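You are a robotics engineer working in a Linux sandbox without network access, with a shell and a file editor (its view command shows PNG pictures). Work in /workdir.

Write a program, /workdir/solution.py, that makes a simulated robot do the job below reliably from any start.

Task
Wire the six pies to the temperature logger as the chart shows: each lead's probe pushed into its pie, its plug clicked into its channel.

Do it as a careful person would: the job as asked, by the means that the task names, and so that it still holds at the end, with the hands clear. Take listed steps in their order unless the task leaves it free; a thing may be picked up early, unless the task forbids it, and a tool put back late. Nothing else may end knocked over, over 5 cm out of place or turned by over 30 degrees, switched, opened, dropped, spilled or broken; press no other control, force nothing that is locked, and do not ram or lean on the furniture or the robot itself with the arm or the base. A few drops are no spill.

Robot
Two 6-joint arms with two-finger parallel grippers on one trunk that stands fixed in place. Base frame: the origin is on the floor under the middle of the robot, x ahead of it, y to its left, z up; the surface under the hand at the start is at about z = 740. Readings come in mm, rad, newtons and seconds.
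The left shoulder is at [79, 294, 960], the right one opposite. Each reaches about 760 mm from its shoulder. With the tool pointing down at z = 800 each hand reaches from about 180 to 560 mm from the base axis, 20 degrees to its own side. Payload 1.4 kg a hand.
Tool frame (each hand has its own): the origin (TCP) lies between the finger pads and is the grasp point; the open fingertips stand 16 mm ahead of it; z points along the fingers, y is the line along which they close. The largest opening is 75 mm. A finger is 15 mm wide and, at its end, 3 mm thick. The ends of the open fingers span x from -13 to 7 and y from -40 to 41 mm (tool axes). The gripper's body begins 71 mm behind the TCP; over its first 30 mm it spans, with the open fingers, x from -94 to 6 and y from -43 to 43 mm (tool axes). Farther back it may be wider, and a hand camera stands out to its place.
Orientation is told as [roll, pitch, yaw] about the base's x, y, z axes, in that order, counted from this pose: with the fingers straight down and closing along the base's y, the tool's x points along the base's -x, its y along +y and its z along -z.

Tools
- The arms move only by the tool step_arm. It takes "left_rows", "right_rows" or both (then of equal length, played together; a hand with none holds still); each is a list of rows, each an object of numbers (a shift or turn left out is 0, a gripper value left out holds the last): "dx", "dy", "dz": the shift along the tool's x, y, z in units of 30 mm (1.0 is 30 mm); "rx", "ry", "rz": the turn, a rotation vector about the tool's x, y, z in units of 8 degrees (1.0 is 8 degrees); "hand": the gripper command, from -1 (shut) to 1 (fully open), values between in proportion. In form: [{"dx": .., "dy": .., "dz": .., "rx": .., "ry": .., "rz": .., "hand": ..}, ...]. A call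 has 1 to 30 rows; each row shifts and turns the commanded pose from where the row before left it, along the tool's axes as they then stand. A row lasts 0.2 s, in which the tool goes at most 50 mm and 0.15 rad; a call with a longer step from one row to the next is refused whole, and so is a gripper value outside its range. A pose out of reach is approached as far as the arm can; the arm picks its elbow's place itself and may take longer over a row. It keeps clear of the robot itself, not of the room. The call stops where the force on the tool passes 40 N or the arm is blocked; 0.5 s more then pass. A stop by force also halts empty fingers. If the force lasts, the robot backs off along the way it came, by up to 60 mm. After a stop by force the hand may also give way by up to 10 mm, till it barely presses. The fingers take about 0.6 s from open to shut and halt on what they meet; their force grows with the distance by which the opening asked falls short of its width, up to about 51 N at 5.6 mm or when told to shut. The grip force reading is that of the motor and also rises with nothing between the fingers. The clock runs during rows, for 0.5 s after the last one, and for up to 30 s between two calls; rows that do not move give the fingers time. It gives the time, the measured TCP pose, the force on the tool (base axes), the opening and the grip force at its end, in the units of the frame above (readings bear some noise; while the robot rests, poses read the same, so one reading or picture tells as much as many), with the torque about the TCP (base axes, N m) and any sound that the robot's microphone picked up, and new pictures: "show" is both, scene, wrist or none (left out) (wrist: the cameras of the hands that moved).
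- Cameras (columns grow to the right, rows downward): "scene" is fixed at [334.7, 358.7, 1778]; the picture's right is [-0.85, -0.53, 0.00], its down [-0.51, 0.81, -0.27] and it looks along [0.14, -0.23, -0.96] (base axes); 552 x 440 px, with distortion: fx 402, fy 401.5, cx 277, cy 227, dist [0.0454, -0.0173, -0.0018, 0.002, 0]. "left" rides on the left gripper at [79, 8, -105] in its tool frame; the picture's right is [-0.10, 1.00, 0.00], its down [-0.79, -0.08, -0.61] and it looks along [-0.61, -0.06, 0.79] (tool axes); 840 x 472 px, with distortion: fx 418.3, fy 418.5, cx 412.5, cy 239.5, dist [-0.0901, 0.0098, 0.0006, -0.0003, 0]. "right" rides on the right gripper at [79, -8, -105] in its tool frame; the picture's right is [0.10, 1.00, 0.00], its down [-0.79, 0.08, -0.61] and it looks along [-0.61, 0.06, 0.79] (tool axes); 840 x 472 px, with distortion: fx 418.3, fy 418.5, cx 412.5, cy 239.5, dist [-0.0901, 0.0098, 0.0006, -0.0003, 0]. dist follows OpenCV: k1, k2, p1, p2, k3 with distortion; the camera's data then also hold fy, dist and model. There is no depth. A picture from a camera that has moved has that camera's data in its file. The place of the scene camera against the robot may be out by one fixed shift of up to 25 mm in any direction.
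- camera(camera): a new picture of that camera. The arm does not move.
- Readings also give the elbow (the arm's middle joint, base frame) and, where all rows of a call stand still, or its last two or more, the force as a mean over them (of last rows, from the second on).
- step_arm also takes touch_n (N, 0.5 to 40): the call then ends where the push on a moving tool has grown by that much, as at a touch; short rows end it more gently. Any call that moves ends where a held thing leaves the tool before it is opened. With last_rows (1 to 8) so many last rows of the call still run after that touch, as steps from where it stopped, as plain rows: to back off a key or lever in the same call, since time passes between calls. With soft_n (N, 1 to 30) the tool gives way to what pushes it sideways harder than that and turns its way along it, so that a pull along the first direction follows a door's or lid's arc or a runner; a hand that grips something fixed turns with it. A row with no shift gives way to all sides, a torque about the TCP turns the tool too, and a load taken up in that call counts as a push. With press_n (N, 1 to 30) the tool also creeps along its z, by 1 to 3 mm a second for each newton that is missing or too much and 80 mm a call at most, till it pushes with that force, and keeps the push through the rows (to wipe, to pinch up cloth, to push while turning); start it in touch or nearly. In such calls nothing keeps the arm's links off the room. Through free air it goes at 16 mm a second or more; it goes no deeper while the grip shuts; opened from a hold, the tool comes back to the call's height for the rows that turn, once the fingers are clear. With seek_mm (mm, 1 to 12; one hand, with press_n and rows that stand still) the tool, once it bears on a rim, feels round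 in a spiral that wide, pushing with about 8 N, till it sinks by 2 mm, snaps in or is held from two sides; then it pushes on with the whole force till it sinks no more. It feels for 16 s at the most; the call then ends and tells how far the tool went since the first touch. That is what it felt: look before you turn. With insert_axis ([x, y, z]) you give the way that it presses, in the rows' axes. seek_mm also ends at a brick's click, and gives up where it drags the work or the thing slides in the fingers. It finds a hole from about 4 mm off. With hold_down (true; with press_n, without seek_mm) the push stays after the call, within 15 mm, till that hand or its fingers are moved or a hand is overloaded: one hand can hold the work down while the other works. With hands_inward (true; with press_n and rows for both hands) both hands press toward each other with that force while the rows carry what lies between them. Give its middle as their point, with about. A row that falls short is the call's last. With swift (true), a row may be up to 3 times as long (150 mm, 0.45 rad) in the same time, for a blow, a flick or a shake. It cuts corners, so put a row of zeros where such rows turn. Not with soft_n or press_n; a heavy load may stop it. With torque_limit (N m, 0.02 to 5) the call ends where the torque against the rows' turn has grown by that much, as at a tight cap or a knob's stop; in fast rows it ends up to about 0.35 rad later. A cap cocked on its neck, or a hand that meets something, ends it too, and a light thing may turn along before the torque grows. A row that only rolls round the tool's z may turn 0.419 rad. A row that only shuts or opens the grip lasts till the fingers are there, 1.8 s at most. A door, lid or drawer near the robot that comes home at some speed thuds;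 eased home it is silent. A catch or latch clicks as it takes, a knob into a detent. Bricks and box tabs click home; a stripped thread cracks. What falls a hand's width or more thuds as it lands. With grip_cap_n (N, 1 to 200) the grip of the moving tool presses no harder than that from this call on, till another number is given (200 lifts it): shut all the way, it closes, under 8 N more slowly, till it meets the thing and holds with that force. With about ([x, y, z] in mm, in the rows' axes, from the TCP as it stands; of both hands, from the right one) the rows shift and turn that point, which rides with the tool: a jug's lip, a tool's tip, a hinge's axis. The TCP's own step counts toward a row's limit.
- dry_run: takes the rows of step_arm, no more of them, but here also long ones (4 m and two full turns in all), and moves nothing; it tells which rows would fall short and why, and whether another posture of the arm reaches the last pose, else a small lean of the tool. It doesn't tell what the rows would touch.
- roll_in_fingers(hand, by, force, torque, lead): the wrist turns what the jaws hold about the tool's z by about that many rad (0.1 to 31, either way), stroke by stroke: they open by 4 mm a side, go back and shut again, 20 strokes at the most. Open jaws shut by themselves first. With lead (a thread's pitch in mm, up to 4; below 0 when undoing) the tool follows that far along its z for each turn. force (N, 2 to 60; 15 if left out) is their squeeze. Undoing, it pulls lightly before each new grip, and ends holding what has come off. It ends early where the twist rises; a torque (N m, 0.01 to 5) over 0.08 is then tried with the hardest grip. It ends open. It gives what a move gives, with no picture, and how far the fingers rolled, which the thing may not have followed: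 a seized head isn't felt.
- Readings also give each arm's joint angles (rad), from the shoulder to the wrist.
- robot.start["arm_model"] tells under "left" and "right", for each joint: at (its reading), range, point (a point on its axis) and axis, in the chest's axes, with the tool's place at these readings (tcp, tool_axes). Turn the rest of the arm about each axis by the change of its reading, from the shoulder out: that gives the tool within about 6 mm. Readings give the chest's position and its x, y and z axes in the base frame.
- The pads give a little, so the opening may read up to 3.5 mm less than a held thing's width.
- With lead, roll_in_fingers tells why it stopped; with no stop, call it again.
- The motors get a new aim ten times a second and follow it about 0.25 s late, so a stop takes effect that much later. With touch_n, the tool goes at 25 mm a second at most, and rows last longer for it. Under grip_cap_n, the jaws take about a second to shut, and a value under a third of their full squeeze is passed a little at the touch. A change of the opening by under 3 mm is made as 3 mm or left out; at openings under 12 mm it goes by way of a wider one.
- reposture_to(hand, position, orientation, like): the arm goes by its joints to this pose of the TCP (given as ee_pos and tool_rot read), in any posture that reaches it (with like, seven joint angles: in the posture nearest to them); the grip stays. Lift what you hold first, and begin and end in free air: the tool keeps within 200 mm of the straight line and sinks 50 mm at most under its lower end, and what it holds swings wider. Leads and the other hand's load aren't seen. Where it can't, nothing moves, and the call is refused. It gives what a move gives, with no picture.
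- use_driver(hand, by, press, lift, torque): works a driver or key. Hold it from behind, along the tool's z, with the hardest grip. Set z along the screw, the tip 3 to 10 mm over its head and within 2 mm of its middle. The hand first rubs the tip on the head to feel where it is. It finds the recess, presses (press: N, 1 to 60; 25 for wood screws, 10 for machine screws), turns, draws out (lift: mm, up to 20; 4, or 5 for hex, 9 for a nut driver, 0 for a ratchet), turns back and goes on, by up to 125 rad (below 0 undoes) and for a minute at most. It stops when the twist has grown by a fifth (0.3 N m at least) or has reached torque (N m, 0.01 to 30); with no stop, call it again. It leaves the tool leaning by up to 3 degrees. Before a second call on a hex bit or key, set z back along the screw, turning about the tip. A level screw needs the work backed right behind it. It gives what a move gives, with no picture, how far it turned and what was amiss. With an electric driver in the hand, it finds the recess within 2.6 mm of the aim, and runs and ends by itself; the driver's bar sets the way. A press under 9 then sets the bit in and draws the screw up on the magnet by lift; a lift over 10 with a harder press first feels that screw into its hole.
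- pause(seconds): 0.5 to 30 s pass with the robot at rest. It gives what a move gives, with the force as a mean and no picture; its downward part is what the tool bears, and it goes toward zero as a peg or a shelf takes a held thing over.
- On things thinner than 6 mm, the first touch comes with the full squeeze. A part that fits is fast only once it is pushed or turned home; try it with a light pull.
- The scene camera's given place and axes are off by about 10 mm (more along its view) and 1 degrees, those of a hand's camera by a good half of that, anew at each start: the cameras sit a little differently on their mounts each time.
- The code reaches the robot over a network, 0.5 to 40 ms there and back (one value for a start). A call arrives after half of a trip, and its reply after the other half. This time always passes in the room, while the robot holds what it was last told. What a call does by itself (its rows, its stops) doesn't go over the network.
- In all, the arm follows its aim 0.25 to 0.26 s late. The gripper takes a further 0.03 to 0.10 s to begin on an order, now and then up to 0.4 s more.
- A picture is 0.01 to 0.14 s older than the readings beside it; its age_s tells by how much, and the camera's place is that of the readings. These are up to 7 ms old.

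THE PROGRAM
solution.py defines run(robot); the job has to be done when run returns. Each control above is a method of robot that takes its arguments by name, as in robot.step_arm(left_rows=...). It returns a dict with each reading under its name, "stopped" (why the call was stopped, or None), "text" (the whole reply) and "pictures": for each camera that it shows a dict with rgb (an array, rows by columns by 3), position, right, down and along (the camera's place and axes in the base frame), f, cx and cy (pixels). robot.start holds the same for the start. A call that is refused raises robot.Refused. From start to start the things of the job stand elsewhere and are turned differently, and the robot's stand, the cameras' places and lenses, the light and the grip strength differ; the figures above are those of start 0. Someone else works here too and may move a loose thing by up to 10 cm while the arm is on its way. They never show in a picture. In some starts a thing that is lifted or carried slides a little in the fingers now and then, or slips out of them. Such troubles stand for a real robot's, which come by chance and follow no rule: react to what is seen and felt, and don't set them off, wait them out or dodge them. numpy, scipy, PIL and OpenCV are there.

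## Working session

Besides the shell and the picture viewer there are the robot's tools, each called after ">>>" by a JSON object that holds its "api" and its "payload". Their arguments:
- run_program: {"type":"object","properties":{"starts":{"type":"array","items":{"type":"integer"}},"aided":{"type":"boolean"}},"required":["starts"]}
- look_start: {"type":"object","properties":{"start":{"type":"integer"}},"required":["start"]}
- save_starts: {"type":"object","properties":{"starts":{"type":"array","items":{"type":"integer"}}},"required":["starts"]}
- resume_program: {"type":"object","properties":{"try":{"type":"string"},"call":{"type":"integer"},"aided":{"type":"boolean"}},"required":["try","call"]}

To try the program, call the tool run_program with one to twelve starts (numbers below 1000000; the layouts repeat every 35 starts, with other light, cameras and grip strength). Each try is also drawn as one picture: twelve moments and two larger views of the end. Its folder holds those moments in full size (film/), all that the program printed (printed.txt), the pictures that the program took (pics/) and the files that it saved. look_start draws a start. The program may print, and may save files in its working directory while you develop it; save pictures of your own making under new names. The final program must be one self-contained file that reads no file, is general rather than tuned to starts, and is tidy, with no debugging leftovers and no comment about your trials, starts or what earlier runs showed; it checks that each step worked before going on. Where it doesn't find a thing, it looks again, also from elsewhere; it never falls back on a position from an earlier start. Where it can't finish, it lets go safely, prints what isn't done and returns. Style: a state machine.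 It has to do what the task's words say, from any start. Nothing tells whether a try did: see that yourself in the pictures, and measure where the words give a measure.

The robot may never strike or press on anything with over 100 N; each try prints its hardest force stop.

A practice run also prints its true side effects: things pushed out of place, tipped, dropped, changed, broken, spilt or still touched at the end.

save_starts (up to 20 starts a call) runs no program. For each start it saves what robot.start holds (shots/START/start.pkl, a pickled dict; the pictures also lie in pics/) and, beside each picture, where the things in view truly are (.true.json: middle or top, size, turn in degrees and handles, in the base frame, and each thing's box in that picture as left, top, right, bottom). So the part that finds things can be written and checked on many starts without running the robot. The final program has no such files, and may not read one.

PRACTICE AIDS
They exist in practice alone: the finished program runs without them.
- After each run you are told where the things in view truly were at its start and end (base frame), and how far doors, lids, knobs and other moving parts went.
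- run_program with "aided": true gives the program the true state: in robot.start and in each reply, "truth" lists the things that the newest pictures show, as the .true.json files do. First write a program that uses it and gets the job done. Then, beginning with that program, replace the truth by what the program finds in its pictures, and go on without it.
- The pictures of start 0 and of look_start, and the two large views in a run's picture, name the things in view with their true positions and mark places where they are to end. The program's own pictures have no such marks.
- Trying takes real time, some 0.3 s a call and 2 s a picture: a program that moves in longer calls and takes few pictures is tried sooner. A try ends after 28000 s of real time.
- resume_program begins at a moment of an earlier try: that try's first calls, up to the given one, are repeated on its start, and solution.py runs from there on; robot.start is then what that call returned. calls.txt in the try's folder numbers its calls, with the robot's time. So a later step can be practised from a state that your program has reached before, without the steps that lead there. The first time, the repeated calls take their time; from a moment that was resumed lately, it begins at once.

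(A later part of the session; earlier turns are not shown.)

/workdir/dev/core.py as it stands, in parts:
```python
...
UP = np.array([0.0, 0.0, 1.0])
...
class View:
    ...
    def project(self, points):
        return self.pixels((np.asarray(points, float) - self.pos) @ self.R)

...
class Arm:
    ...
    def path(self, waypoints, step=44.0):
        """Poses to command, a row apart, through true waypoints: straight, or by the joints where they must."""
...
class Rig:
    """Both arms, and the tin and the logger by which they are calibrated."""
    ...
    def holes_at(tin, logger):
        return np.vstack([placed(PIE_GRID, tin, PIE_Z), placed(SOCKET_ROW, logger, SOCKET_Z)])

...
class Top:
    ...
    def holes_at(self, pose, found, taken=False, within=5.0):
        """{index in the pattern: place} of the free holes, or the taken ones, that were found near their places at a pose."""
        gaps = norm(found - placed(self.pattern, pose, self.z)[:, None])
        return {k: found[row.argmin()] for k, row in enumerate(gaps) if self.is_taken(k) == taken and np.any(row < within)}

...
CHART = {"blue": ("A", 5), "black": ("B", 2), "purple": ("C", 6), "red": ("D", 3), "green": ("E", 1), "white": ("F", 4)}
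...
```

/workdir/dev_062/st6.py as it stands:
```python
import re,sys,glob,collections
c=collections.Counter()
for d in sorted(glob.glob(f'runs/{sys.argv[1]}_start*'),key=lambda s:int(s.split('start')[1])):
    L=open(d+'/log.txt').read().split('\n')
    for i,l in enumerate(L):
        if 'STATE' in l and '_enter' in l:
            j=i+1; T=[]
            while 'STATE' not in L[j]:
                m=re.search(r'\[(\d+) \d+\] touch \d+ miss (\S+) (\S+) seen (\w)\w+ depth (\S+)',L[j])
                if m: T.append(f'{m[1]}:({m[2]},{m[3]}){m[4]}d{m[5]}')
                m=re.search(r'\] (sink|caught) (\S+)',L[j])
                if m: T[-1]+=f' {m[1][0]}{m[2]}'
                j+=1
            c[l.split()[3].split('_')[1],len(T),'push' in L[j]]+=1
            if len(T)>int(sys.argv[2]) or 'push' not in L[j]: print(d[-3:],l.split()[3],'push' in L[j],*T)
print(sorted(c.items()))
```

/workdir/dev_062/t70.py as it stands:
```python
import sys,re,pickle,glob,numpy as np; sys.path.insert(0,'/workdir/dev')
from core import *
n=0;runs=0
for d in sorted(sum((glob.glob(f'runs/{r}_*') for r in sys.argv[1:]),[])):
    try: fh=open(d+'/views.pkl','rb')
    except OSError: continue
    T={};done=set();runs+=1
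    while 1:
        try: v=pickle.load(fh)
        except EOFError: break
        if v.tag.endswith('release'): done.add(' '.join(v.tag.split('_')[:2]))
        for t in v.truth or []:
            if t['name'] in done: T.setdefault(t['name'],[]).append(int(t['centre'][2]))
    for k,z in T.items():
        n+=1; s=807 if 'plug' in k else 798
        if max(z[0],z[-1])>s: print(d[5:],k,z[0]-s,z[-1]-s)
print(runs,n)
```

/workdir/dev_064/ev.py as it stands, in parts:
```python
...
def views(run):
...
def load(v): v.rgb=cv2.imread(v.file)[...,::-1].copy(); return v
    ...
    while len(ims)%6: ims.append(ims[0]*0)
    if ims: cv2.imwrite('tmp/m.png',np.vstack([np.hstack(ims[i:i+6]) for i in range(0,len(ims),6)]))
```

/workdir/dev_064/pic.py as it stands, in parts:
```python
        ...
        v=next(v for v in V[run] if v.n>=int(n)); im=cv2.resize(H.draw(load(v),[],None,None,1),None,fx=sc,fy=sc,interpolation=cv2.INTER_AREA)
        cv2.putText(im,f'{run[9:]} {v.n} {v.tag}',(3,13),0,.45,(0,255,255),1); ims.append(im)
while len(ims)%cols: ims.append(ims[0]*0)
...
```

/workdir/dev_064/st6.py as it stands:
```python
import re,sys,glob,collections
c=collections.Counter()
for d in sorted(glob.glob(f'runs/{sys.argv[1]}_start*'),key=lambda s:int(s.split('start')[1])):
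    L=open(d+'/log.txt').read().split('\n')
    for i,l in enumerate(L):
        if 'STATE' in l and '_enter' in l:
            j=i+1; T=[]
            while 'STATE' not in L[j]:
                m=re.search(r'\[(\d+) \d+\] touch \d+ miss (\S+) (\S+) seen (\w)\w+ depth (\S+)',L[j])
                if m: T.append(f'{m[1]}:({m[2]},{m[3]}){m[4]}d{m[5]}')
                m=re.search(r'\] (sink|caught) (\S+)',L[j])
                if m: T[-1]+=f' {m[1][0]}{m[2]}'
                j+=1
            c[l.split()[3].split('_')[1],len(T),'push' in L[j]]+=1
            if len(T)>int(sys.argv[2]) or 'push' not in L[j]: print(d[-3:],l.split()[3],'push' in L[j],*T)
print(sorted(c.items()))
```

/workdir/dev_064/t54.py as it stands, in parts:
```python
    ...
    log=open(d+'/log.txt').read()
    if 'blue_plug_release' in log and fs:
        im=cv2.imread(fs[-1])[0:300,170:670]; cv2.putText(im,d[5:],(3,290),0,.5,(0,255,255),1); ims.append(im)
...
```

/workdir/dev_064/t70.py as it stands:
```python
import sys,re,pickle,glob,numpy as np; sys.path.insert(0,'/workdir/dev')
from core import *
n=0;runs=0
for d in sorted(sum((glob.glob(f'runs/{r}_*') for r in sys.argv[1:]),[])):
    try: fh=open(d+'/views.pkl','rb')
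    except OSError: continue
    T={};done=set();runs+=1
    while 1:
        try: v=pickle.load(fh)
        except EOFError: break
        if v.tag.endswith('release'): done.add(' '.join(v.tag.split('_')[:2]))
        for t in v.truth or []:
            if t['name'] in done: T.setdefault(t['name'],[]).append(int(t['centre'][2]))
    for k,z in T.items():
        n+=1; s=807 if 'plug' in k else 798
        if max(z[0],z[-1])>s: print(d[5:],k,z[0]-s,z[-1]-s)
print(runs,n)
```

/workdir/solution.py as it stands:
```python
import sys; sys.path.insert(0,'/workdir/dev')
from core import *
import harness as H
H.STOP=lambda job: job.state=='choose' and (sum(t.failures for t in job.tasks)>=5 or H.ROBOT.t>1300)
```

```bash
cd /workdir; python3 dev/t70.py 059 060 062 065; python3 dev/st6.py 065 4; cat > dev/t94.py <<'EOF'
# enter-stage views of given ends: t94.py 062_668:red_plug ...
import sys; sys.path.insert(0,'dev')
from ev import *
rows=[]
for a in sys.argv[1:]:
    run,name=a.split(':'); run=run.replace('_','_start'); c,k=name.split('_')
    idx="ABCDEF".index(CHART[c][0]) if k=='probe' else 5+CHART[c][1]
    vs=views(run); sel=[v for v in vs if v.tag in(name+'_enter',)]; sel=(sel[:2]+sel[2:][-2:])+[v for v in vs if v.tag==name+'_release']
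    ims=[]
    for v in sel:
        load(v); P=Rig.holes_at(v.tin,v.logger)[idx]; uv=np.clip(v.project(P+8*UP),0,[839,471]).astype(int); h=60 if v.tag.endswith('release') else 130
        im=cv2.copyMakeBorder(v.rgb[...,::-1],h,h,h,h,0)[uv[1]:uv[1]+2*h,uv[0]:uv[0]+2*h]; im=cv2.resize(im,(240,240),interpolation=cv2.INTER_CUBIC)
        im=(255*(im/255.)**.7).astype(np.uint8)[::-1,::-1].copy(); cv2.putText(im,f'{run[9:]} {v.n}',(2,14),0,.5,(0,255,255),1); ims.append(im)
    while len(ims)<5: ims.insert(-1,ims[0]*0)
    rows.append(np.hstack([ims[i] for i in (0,1,2,4)]))
if len(rows)%2: rows.append(rows[0]*0)
cv2.imwrite('tmp/m.png',np.vstack([np.hstack(rows[i:i+2]) for i in range(0,len(rows),2)]))
EOF
python3 dev/t94.py $(python3 dev/t70.py 059 060 062 065 | awk 'NF==5 && $5>1 {sub("start","",$1); print $1":"$2"_"$3}')
```

```text
059_start639 green plug 1 1
059_start647 white plug 2 3
060_start642 red plug 2 2
060_start650 purple probe 3 3
060_start650 red plug 2 2
060_start655 blue probe 3 3
062_start668 red plug 3 3
062_start671 blue probe 3 3
062_start696 black plug 1 0
062_start696 white plug 1 1
065_start1064 purple probe 3 3
065_start1067 blue plug 2 3
065_start1081 black plug 1 0
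48 523
[(('plug', 2, True), 63), (('plug', 3, True), 8), (('plug', 4, True), 1), (('probe', 2, True), 63), (('probe', 3, True), 9)]
```

View /workdir/tmp/m.png

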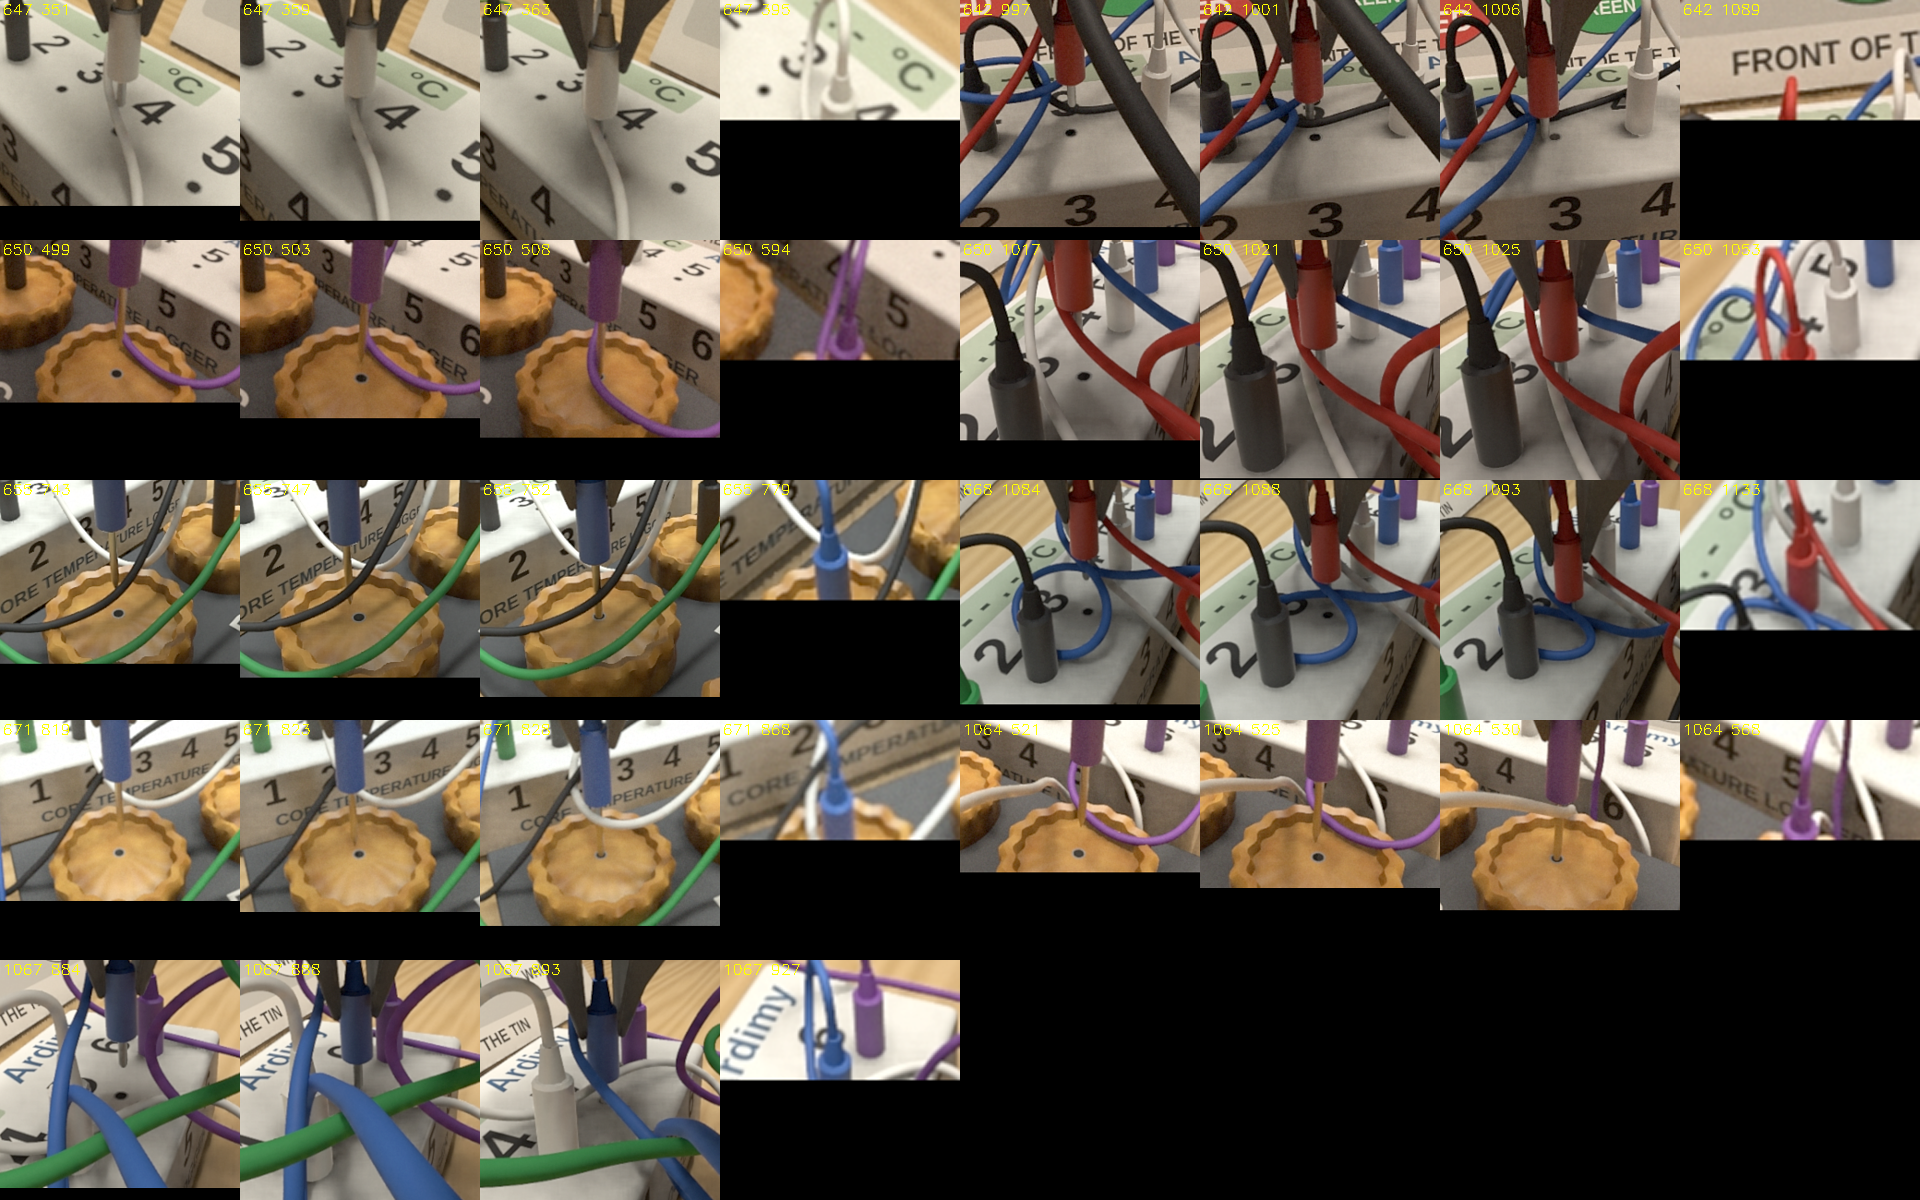

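```bash
cd /workdir; sed -n 1,55p dev/p3_ends.py; sed -n 101,215p dev/p3_ends.py
```

```text
# ---------------------------------------------------------------- the leads' ends in pictures

# Logarithms of red/green and blue/green, less those of the table's wood.
TINTS = {"wood": (0, 0), "crust": (.3, -.35), "grey": (-.17, .36), "red": (.85, .3), "green": (-.9, -.13),
         "blue": (-.6, 1.0), "purple": (.4, 1.35)}
BODY_RADIUS = 5.9
BODY_LENGTH = {"plug": 27.6, "probe": 33.6}
GRIP_TO_FRONT = {kind: length - 3.2 for kind, length in BODY_LENGTH.items()}
PIN_LENGTH = {"plug": 14.0, "probe": 32.0}
PIN_RADIUS = {"plug": 1.75, "probe": 1.5}
AXIS_Z = TABLE_Z + BODY_RADIUS           # height of the axis of an end that lies on the table


def wood_colour(rgb):
    pixels = rgb[::4, ::4].reshape(-1, 3) + 1.0
    red, blue = np.log(pixels[:, [0, 2]] / pixels[:, [1]]).T
    wood = (red > .05) & (red < .5) & (blue < -.3) & (blue > -.8) & (pixels[:, 1] > 45)
    return np.median(pixels[wood], 0) if wood.sum() > 500 else None


def against_wood(image, wood):
    """Logarithms of a picture's colours less those of the wood nearby, so that shade drops out."""
    ratio = np.log((image + 3) / np.float32(wood + 3))
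    small = ratio[::4, ::4]
    weight = np.float32((norm(small[..., [0, 2]] - small[..., [1]]) < .17) & (small[..., 1] > -1.5))[..., None]
    sums = cv2.GaussianBlur(np.dstack([small * weight, weight]), (0, 0), 3.5)
    return ratio - cv2.resize(sums[..., :3] / (sums[..., 3:] + .01), image.shape[1::-1])


def ramp(x):
    return np.clip(x + .5, 0, 1)


def hand_parts(width):
    """Corners of the convex parts of a gripper in its tool frame: both fingers and the body."""
    finger = np.array([[6, 0, 16], [6, 3.5, 16], [-4, 0, 16], [-4, 3.5, 16], [6, 0, -75], [6, 31, -55],
                       [6, 31, -75], [-80, 0, -58], [-70, 34, -50], [-60, 34, -75]]) + [0, width / 2, 0]
    return [finger, finger * [1, -1, 1], box_corners((-94, -60, -100), (0, 60, -57))]


def in_tool_frame(view):
    """The view with its camera's pose given in the frame of the hand that carries it."""
    view = copy.copy(view)
    view.pos, view.R = view.mount
    return view


def own_hand(view):
    """The parts of the hand that carries the camera, in the frame in which the view's pose is given."""
    p, R = view.mount
    return [view.pos + (part - p) @ R @ view.R.T for part in hand_parts(view.width)]


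    def strip(self, view, along, across):
        """Points beside the axis, as a camera sees it."""
        points = self.along(along)
        return points + np.asarray(across)[..., None] * unit(np.cross(points - view.pos, self.axis))


def outline_of(kind):
    """Rows of: along, across, radius by which it bulges along, outward along and across, weight."""
    length, pin, r = BODY_LENGTH[kind], PIN_LENGTH[kind], BODY_RADIUS
    half = [(s, r, 0, 0, 1, 1) for s in np.linspace(2.5 - length, -2, 9)]
    half += [(0, t, np.sqrt((r - .3) ** 2 - t * t), 1, .2, 1.5) for t in (2.8, 3.5, 4.2)]
    half += [(-length, t, -np.sqrt((r - .3) ** 2 - t * t), -1, .2, 2.5) for t in (4.3, 4.8)]
    half += [(-length - s, 3.7 - .105 * s, 0, 0, 1, 1) for s in (4.5, 6.5, 8.5)]
    half += [(s, PIN_RADIUS[kind], 0, 0, 1, .7) for s in np.linspace(5, pin - 5, 5)] + [(pin - .3, .3, 0, 1, 0, .5)]
    return np.vstack([half, np.array(half) * [1, -1, 1, 1, -1, 1]])


OUTLINES = {kind: outline_of(kind) for kind in BODY_LENGTH}


class Sight:
    """A view in which ends of one colour are sought, leaving out what lies behind the given convex parts.

    An end is sought among those that place(x) gives for stacks of parameters x, scaled to about a mm.
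    Of its outline, only what lies less than `back` behind the front face is used."""

    def __init__(self, view, colour, hidden=(), back=50.0):
        self.view, self.back = view, back
        self.pale = colour == "white"        # its shaded end face is as dim as the table, so only its side shows
        self.image = cv2.GaussianBlur(view.rgb.astype(np.float32), (0, 0), .7)
        self.logs = np.log(self.image + 15) @ np.float32(2 * np.eye(3) - 1 / 3)     # tints count double
        ratio = against_wood(self.image, view.wood)
        tint, brightness = ratio[..., [0, 2]] - ratio[..., [1]], ratio.mean(-1)
        distance = {name: norm(tint - np.float32(centre)) for name, centre in TINTS.items()}

        def share(*names):
            nearest = lambda inside: np.min([d for name, d in distance.items() if (name in names) == inside], 0)
            return ramp((nearest(False) - nearest(True)) / .3)

        self.neutral, self.warm = share("grey", "wood", "crust"), share("wood", "crust")
        if colour == "white":
            self.own = share("grey") * ramp((brightness - .1) / .2)
        elif colour == "black":
            sheen = 2.6 * np.clip(tint[..., 1] - tint[..., 0], 0, .52) ** 2
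            self.own = share("grey", "wood") * ramp((sheen - .72 - brightness) / .2)
        else:
            self.own = share(colour)
        self.bare = self.warm * ramp((brightness + .65) / .25) * ramp((.4 - brightness) / .2)
        self.ratio = ratio  # dev
        self.shown = 1 - np.float32(silhouette(view, hidden))
        self.layers = np.dstack([self.logs, self.own])

    def table(self, kind):
        return OUTLINES[kind][OUTLINES[kind][:, 0] > -self.back]

    def outline(self, end):
        """Points of the outline of a stack of ends, their outward directions, and their weights where in view."""
        along, across, bulge, out_along, out_across, weight = self.table(end.kind).T[..., None]
        axis = end.axis[:, None]
        points = end.front[:, None] + along * axis
        rays = unit(points - self.view.pos)
        sideways = np.cross(rays, axis)
        if self.pale:
            bulge = np.where(np.sum(rays * axis, -1, keepdims=True) < 0, -np.abs(bulge), bulge)
        sine = np.clip(norm(sideways), .35, 1)[..., None]
        points = points + (bulge * np.sqrt(1 - sine ** 2) * axis + across * sideways) / sine
        shown, seen = self.view.sample(points, self.shown)
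        return points, (out_along * axis + out_across * sideways) / sine, weight[:, 0] * shown * seen

    def quality(self, end):
        """How well the picture shows the outlines of a stack of ends, from 0 to 1, and the share of them in view."""
        points, outward, weight = self.outline(end)
        table = self.table(end.kind)
        inner, outer = (self.view.sample(points + sign * outward, self.layers)[0] for sign in (-1, 1))
        body, side = table[:, 0] < 0, np.int32(table[:, 1] > 0)
        votes = weight[:, None] * (body & (side == [[0], [1]])) + 1e-6
        paint = (votes @ inner / votes.sum(-1, keepdims=True))[:, side]
        unlike = lambda a, b: 1 - 1 / (1 + np.sum((a - b)[..., :3] ** 2, -1) / .12)
        edge = unlike(inner, outer)
        painted = np.maximum(unlike(outer, paint) - unlike(inner, paint), inner[..., 3] - outer[..., 3])
        value = np.where(table[:, 0] <= 0, (edge + painted) * (.3 + .2 * inner[..., 3]), edge)
        seen = weight.sum(1) / table[:, 5].sum()
        return np.sum(value * weight, 1) / table[:, 5].sum() / (.7 * seen + .3), seen

    def search(self, place, spans):
        """The best parameters on a grid of unit steps, and their quality."""
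        trials = np.array(list(itertools.product(*[np.arange(-n, n + 1.0) for n in spans])))
        scores = self.quality(place(trials))[0] - .03 * np.sum((trials / np.maximum(spans, 1)) ** 2, 1)
        return trials[scores.argmax()], scores.max()

    def refine(self, place, x, spread):
        """The end near place(x) whose outline lies on the picture's edges; spread is how far from 0 x may be."""
        for reach in (1.4, 1.0, .8):
            points, outward, weight = (part[0] for part in self.outline(place(x[None])))
            steps = np.linspace(-reach, reach, 15)
            profile = self.view.sample(points[:, None] + steps[:, None] * outward[:, None], self.image)[0]
            slope = norm(np.gradient(profile, steps, axis=1)) ** 4 + 1e-3
            edges = self.view.project(points + (slope @ steps / slope.sum(1))[:, None] * outward)
            normals = self.view.project(points + outward) - self.view.project(points)
            normals *= (np.sqrt(weight) * np.minimum(slope.max(1) ** .25 / 30, 1) / .15 / norm(normals) ** 2)[:, None]
            for _ in range(3):
                trials = x + .01 * np.eye(len(x) + 1, len(x), -1)
                r = np.sum((self.view.project(self.outline(place(trials))[0]) - edges) * normals, -1)
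                J, trust = (r[1:] - r[0]) / .01, 1 / (1 + r[0] ** 2 / 4)
                prior = 1 / np.square(spread)
                x = x - np.linalg.solve(J * trust @ J.T + np.diag(prior), J * trust @ r[0] + prior * x)
        stack = place(x[None])
        end = End(stack.kind, stack.front[0], stack.axis[0])
        end.quality, end.seen = (value[0] for value in self.quality(stack))
        end.eye = self.view.pos
        return end

    def band(self, end, layer, first, last, across):
        """A layer's values in rows across the axis, from first to last along it; rows out of view are left out."""
        points = end.strip(self.view, np.arange(first, last)[:, None], [across])
```

```bash
cd /workdir; ls; wc -l dev/p*.py tmp/final_064.py solution.py; diff -r dev_064 dev --brief | head -20
```

```text
dev
dev_046
dev_054
dev_055
dev_062
dev_064
keep
o.png
old
old2
old3
old4
old5
old6
old7
old8
old9
pics
runs
shots
solution.py
start0
tmp
   334 dev/p1_geom.py
   392 dev/p2_arm.py
   330 dev/p3_ends.py
   304 dev/p4_survey.py
   330 dev/p5_pick.py
   154 dev/p6_pivot.py
   326 dev/p7_insert.py
   248 dev/p8_job.py
    12 dev/pic.py
    13 dev/plot.py
  2358 tmp/final_064.py
     4 solution.py
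  4805 total
Files dev_064/__pycache__/core.cpython-313.pyc and dev/__pycache__/core.cpython-313.pyc differ
Files dev_064/clean.py and dev/clean.py differ
Files dev_064/core.py and dev/core.py differ
Files dev_064/p5_pick.py and dev/p5_pick.py differ
Files dev_064/p7_insert.py and dev/p7_insert.py differ
Only in dev: t94.py
```

```bash
cd /workdir; cat dev/p7_insert.py
```

```text
# ---------------------------------------------------------------- putting an end into its hole

FEELING_FORCE = 4.0
TESTING_FORCE = {"plug": 10.0, "probe": 5.5}
# Where the tip is set down, one touch after the other: beyond the hole as the camera sees it, and to its side.
TOUCHES = np.array([[5, 0, 0], [0, 0, 0], [0, 0, 0], [-2, 0, 0], [2, 0, 0], [-4, 1, 0], [-6, 0, 0], [4, -1, 0]])
# Half axes and height of the tip's rounds about a hole: inside a pie's rim for leads that lie, above it for those that hang.
BRUSHED = {"plug": [(26, 18, 2.5)], "probe": [(18, 18, 2.5), (40, 40, 10)]}
OVER_ENDS, OVER_LEADS = 915, 1020        # heights of the TCP that clear the standing ends, and any loop of their leads


def upright_pose(held, tip, stance):
    """Pose of the hand that holds an end with its tip at a point.

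    A stance is the hand's compass direction and the degrees by which the end leans from upright along it."""
    yaw, lean = np.moveaxis(stance, -1, 0)
    R = leaning(yaw, swing_of(held))
    R = rot(np.radians(lean)[..., None] * R[..., 1]) @ rot(np.cross(turn(R, held.axis), -UP)) @ R
    return tip - turn(R, held.tip), R


def stances(rig, arm, held, index, leans=(0,)):
    """Stances over a hole, and their merit: 1 with ample room, 0 or less with none."""
    hole, offsets = rig.holes[index], np.array(list(itertools.product(range(-40, 41, 10), leans)), float)
    options = offsets + [heading(hole - arm.base), 0]
    over = lambda height: upright_pose(held, hole + height * UP, options)
    depth = PIN_LENGTH[held.kind]
    q, room = arm.reading_for(*over(-depth - 12))[2:]
    room = np.minimum(room, arm.room(*over(25)))
    gap = hand_clearance(rig, *over(-depth), RELEASE_OPENING)
    cramped = np.clip(.05 - room_from_frame(*arm.pushing(q, -20 * UP, held.tip), arm.side), 0, .15)
    merit = np.minimum(np.minimum((room - .02) / .07, (gap + 8) / 16), 1) - np.abs(offsets) @ [.005, .25]
    return options, np.where(room > .005, merit - 3 * cramped * np.clip(merit, 0, 1), -2)


def plan_swing(rig, arm, held, index):
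    """The least swing that will do for a hole, the one that suits it best, and the largest."""
    swings = np.arange(22, 59, 3)
    merit = stances(rig, arm, swung(held, swings[:, None]), index)[1].max(1)
    good = swings[merit > min(.05, merit.max() - .3)]
    least, most = good.min() - 1, good.max() + 1
    wanted = min(max(31, least + 9), least + .45 * (most - least))
    H.log("swings", merit.round(1).tolist(), least, wanted, most)  # dev
    return min(least, wanted - 5), wanted, min(most + 1, max(42, wanted + 7))


def choose_stance(rig, arm, held, index, tried):
    """The best stance over a hole, if possible one that differs from those that were tried."""
    hole = rig.holes[index]
    options, merit = stances(rig, arm, held, index, leans=(0, -2.5, 2.5, -4.5, 4.5))
    worn = sum(np.abs(options[:, 0] - stance[0]) < 15 for stance in tried)
    for k in np.argsort(.6 * worn - merit)[:20]:
        H.log("stance", options[k], f"merit {merit[k]:.2f}")  # dev
        heights = 26, -PIN_LENGTH[held.kind] - 15
        if merit[k] > -.8 and arm.reaches(*(upright_pose(held, hole + height * UP, options[k]) for height in heights)):
            return options[k]
    raise Trouble("the hand has no room over the hole")


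def hover(rig, arm, held, index, tried):
    """Bring the held end upright over its hole, wherever that is now; the hole's place and the stance."""
    top, moved = rig.tops[index // 6], True
    low = np.interp(swing_of(held), (42, 54), (26, 16))      # any higher, the hole would be out of the picture
    for _ in range(4):
        hole, stance = rig.holes[index], choose_stance(rig, arm, held, index, tried)
        nearer = hole - 60 * unit((hole - arm.base) * [1, 1, 0])
        over = lambda height: nearest_in_reach(arm, *upright_pose(held, hole + height * UP, stance),
                                               upright_pose(swung(held, 55), nearer + height * UP, stance))
        if rig.standing:
            arm.move(over(80), over(50), over(low))
        else:
            p, R = arm.pose          # a low way drags the lead's other end least
            arm.move(nearest_in_reach(arm, np.r_[p[:2], over(26)[0][2]], R, over(26)), over(26), over(low))
        seen = top.sight(arm.look(), index, hole)
        if not moved or seen is not None and norm(seen - hole) < 8:
            return hole if seen is None else seen, stance
        arm.move(over(80), viewpoint(arm, np.r_[top.pose[:2], top.z], 290, stance[0], 15, ahead=14))
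        top.track(arm.look())
        moved = norm(rig.holes[index] - hole) > 5
    raise Trouble("the %s keeps moving" % top.name)


def tip_of(arm, held):
    return held.carried(*arm.pose).tip


def lift_off(arm, height):
    """Read positions that take the tool straight up to a height."""
    p = arm.read_pose[0]
    return np.array([p] + [np.r_[p[:2], height]] * 2)


def touch_down(arm, held, p, R):
    """Set the tip down at a read pose and lean on it lightly.

    It comes in from one side each time, so that the joints' friction and play act alike."""
    way_in = np.array([[-4, 5, 9], [-4, 5, 9], [0, 0, 6], [0, 0, 3], [0, 0, 0], [0, 0, -3], [0, 0, -3]])
    way_in = p + way_in @ about_z(heading(p - arm.base)).T
    arm.press((np.vstack([lift_off(arm, p[2] + 9), way_in]), R), np.zeros(3))
    arm.press(arm.read_pose, [-FEELING_FORCE * UP] * 2, held.tip)


def brush_aside(arm, held, top, p, R):
    """Take the tip from the top round a read pose, so that no lead stays to be pinched at the hole."""
    p, start = np.r_[p[:2], arm.read_pose[0][2]], heading(arm.read_pose[0] - p) - top.pose[2]
    circle = about_z(start + np.arange(0, 361, 36))[..., 0] + UP
    rounds = [np.vstack([circle * size, circle[0] * [*size[:2], 10]]) for size in BRUSHED[held.kind]]
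    way = np.vstack(rounds + [circle[0] * [12, 12, 10]]) @ about_z(top.pose[2]).T
    room = np.minimum(arm.kin.solve(p + way, R, arm.q)[1], room_from_frame(p + way, R, arm.side))
    way[room < .03, :2] *= .45
    arm.press((np.vstack([lift_off(arm, p[2] + 4), p + way]), R), np.zeros(3))
    H.log("brushed", arm.read_pose[0] - p - way[-1], arm.force, f"room {room.min():.2f}")  # dev


def is_caught(arm, held):
    """Whether the tip stays put when it is pushed to either side with hardly any weight on it."""
    p, R = arm.read_pose
    for sign, limit in ((1, 9), (-1, 13)):
        before = arm.read_pose[0]
        arm.press((p, R), [3 * sign * R[:, 1] - 1.5 * UP] * 2, held.tip)
        H.log("caught", f"{abs((arm.read_pose[0] - before) @ R[:, 1]):.1f}", arm.read_pose[0] - p, arm.force)  # dev
        if abs((arm.read_pose[0] - before) @ R[:, 1]) > limit:
            return False
    arm.press((p, R), [-FEELING_FORCE * UP] * 2, held.tip)
    return True


def works_in(arm, held, level, miss):
    """Stir the tip toward a hole close by and push on it; whether it sinks below the top's level and is held there."""
    down, depth = -FEELING_FORCE * UP, lambda: level - tip_of(arm, held)[2]
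    p, R = arm.read_pose
    if depth() < 5:
        sideways = np.r_[np.linspace(1.2, 2.2, 8), 0][:, None] * about_z(45 * np.arange(9))[..., 0]
        arm.press((p + np.clip(miss, -2, 2), R), down + sideways, held.tip)
        H.log("stir", f"{depth():.1f}", arm.read_pose[0] - p, arm.force)  # dev
    if depth() < 1:
        return False
    p, R = arm.read_pose
    arm.press((p - 2.5 * UP, R), [-TESTING_FORCE[held.kind] * UP] * 3, held.tip)
    H.log("sink", f"{depth():.1f}", arm.force)  # dev
    return arm.rig.snapped or depth() > 4.5 and is_caught(arm, held)


def enter(rig, arm, colour, held, index, hole, stance):
    """Try to bring the tip of the held end into its hole; the end in the tool frame, and whether it is in.

    The tip is first set down just beyond the hole, where the camera sees both on one level.
    Each further touch is aimed by what the last one missed, less a share for the tip's slipping away from the hole."""
    top = rig.tops[index // 6]
    arm.nudge(*upright_pose(held, hole + 13 * UP, stance))
    view = arm.look()
    held, seen = in_hand_again(view, colour, held), top.sight(view, index, hole)
    hole = hole if seen is None else seen
    H.draw(view, [held.carried(*arm.pose)], "aim", 130, 2, [hole])  # dev
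    axes, level, upright = about_z(heading(hole - view.pos)), hole[2], held.axis
    p, R = arm.reading_near(*upright_pose(held, hole, stance))
    for count, offset in enumerate(TOUCHES @ axes.T):
        touch_down(arm, held, p + offset, R)
        view = arm.look()
        held = in_hand_again(view, colour, held)
        if count > 1 and held.kind == "probe":
            held = swung_as_seen(view, colour, held)
        if angle_between(held.axis, upright) > 5.5:
            break
        tip = tip_of(arm, held)
        seen = top.sight(view, index, hole)
        before = hole  # dev
        if seen is not None:
            hole = view.on_plane(view.project(seen), tip[2])
        miss = np.clip(hole - tip, -10, 10) * [1, 1, 0]
        ahead, aside, _ = miss @ axes
        H.log("touch", count, f"miss {ahead:.1f} {aside:.1f} seen {seen is not None} depth {level - tip[2]:.1f} by reading", (before - tip) @ axes, arm.force)  # dev
        H.draw(view, [held.carried(*arm.pose)], "touch", 130, 2, [tip + miss])  # dev
        p = p + offset + miss - (count > 0) * np.clip(.4 * (offset + miss), -1.5, 1.5)
        if seen is not None and (ahead < -3 or abs(aside) > 2.5):
            level = tip[2]
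            if count == 0:
                brush_aside(arm, held, top, p, R)
        elif (count or held.kind == "probe" and level - tip[2] > 4) and works_in(arm, held, level, miss):
            return held, True
    arm.press((lift_off(arm, p[2] + 15), R), np.zeros(3))
    return held, False


def strokes(kind, far_to_go):
    """The pushes that take an end home: force, and for each row a lean, its direction and a share of sideways force.

    Leaning takes a binding end through the line of its hole. While it has far to go, that is done gently
    and a little at a time, for the tool lurches aside if it sinks far at once."""
    for force in (12, 16, 20) if kind == "plug" else (8, 12, 16, 20):
        yield (force,)
        for lean, way in itertools.product((3, 5, 7), range(180, 540, 60)):
            if kind == "probe" and force in (12, 16) and far_to_go():
                yield force - 1, (lean, lean), way
    sway, row = np.r_[.5, np.ones(14), .5, 0], np.arange(17)
    for force in (20, 24, 28, 32):
        yield force, 2.5 * sway, 75 * row, .25 * sway[:, None] * about_z(30 * row - 90)[..., 0]


def push_home(rig, arm, held, index):
    """Push an entered end down, harder and harder, until it snaps in and once more; whether it did."""
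    p, R = arm.read_pose
    tip, axes = R @ held.tip, about_z(bearing(R))
    to_go = lambda: held.carried(*arm.pose).front[2] - rig.holes[index, 2]

    def press(force, lean=(0, 0, 0), way=0, sideways=np.zeros(3), ahead=2):
        leans = rot(np.radians(lean)[:, None] * about_z(way)[..., 0] @ axes.T)
        places = np.r_[p[:2], arm.read_pose[0][2] - ahead] + tip - leans @ tip
        reply = arm.press((places, leans @ R), -force * (UP + sideways @ axes.T), held.tip)
        H.log("press", force, f"depth {PIN_LENGTH[held.kind] - to_go():.1f}", arm.read_pose[0] - p, arm.force, len(lean), reply["stopped"], rig.snapped, *(lean[0], way) if len(lean) == 2 else ())  # dev
        return holding(arm) and not reply["stopped"] and norm((arm.read_pose[0] - places[-1])[:2]) < 7 + force / 4

    for force, *sway in strokes(held.kind, lambda: to_go() > 14):
        if not press(force, *sway):
            break
        if rig.snapped:
            press(min(force + 4, max(force, 24)))
            break
        if held.kind == "probe" and to_go() > PIN_LENGTH["probe"] - 5.5:
            press(4, ahead=0)
            raise Trouble("the needle does not go in")
    if holding(arm):
        if force > 12 and arm.force[2] > force / 2:
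            press(force / 2, ahead=0)
        press(4, ahead=0)
    arm.relax()
    return rig.snapped


def take_again(rig, arm, colour, held, index, tip):
    """Grip an end that stands part of the way in its hole; the end in the tool frame, or None if it is not there."""
    held = End(held.kind, GRIP + GRIP_TO_FRONT[held.kind] * UP, UP)
    held = swung(held, plan_swing(rig, arm, held, index)[1])
    top, stance = rig.tops[index // 6], choose_stance(rig, arm, held, index, [])
    tip = np.r_[tip[:2], max(tip[2], top.z - PIN_LENGTH[held.kind])]
    for back in (110, 45, 22, 8, 0):
        p, R = upright_pose(held, tip, stance)
        if back > 40:
            arm.move(nearest_in_reach(arm, p - back * R[:, 2], R, (p, R)), step=22, opening=RELEASE_OPENING + 4)
        else:
            arm.settle(p - back * R[:, 2], R, tolerance=1.2, rounds=2)
        if 0 < back < 100:
            view, spans = arm.look(), (4 + back // 3, 3 + back // 6)
            hole = top.sight(view, index, np.r_[tip[:2], top.z])
            if hole is not None and norm((hole - tip)[:2]) > 6:
                tip = np.r_[hole[:2], tip[2]]
            found = standing_end(view, colour, held.kind, tip + PIN_LENGTH[held.kind] * UP, spans)
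            H.log("standing", back, found.tip - tip, f"q{found.quality:.2f}")  # dev
            H.draw(view, [found], "standing", 100)  # dev
            if found.quality < .35:
                return None
            tip = found.tip
    arm.stay(opening=0, grip_cap_n=FULL_GRIP)
    return in_hand(arm.look(), colour, held, (6, 3, 1, 0, 1), (4, 2.5, 2, .7, 2), trust=.5)


def climb(arm, *waypoints):
    """Take the hand up through poses, a short way at a time. If a loop holds it back, it tries on all sides of that place."""
    path, ways_out, caught = arm.path(waypoints, 22), [90 * arm.side, -90 * arm.side, 0, 180], None
    while path:
        if arm.rig.drive({arm: path[:2]}, contact=True)["stopped"]:
            raise Trouble("something is in the %s hand's way" % arm.name)
        path = path[2:]
        if arm.commanded[0][2] - arm.read_pose[0][2] > 22 and arm.force[2] < -4:
            H.log("HELD BACK", arm.read_pose[0], arm.commanded[0] - arm.read_pose[0], arm.force); arm.rig.robot.camera(camera="scene")  # dev
            arm.relax()
            if not ways_out:
                raise Trouble("the %s hand is caught in a lead" % arm.name)
            caught = p, R = caught or (arm.pose[0] - 10 * UP, arm.pose[1])
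            beside = nearest_in_reach(arm, p + about_z(bearing(R) + ways_out.pop(0)) @ [70, 0, 0], R, caught)
            arm.move(caught, beside, step=15, contact=True)
            path = arm.path([nearest_in_reach(arm, np.r_[beside[0][:2], waypoints[-1][0][2]], R, waypoints[-1])], 22)


def withdraw(arm):
    """Open the fingers and draw them back along their length, so that they slip out from under any lead."""
    arm.stay(2, opening=RELEASE_OPENING)
    p, R = arm.pose
    drawn = lambda height: nearest_in_reach(arm, p + R[:, 2] * height / R[2, 2], R, (p + height * UP, R))
    arm.move(drawn(18), step=12)
    climb(arm, drawn(45), drawn(OVER_ENDS - p[2]))


def rise(arm, height):
    """Take the hand up to a height, and somewhat back along its fingers, so that a lead on them slips off their tips."""
    p, R = arm.pose
    way = UP - R[:, 2]
    easy = np.r_[arm.base[:2] + 280 * unit((p - arm.base)[:2]), height], leaning(bearing(R), 25)
    climb(arm, nearest_in_reach(arm, p + way * max(height - p[2], 0) / way[2], R, easy))


def draw_out(arm):
    """Lift the held end straight up, out of any hole that it is in; whether it came."""
    p, R = arm.pose
    for height in (12, 25, 40):
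        arm.nudge(p + height * UP, R, free=False)
        if arm.pose[0][2] - p[2] < height - 11:
            return False
    return True


def tip_logger(rig, arm, held, flat, forces):
    """Pull a plug that is fast in the logger toward the robot, so that the logger's rear comes off the table.

    flat is the read pose at which it stands flat. The forces follow each other until it has tipped far enough."""
    back, leftward, _ = about_z(rig.logger[2]).T
    moved = lambda: (flat[0] - arm.read_pose[0]) @ back
    for force in forces:
        tipped = rot(-leftward * np.clip(moved() + force / 3, 0, 18) / 70) @ flat[1]
        arm.press((flat[0], tipped), [force * (.5 * UP - back)] * 2, held.grip)
        H.log("tip", force, arm.read_pose[0] - flat[0], arm.force, arm.torque * 10, np.degrees(rotvec(arm.read_pose[1] @ flat[1].T)), arm.width)  # dev
        if force > forces[0] and moved() > 15 or not holding(arm):
            break


def tow(arm, way):
    """Draw the held end along just over the table, unless its lead holds it back; whether it came."""
    p, R = arm.pose
    for distance in range(18, 91, 18):
        arm.nudge(p + distance * way, R, free=False)
        H.log("tow", distance, arm.pose[0] - p, arm.force)  # dev
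        if (arm.pose[0] - p) @ way < distance - 25:
            return False
    return True
```

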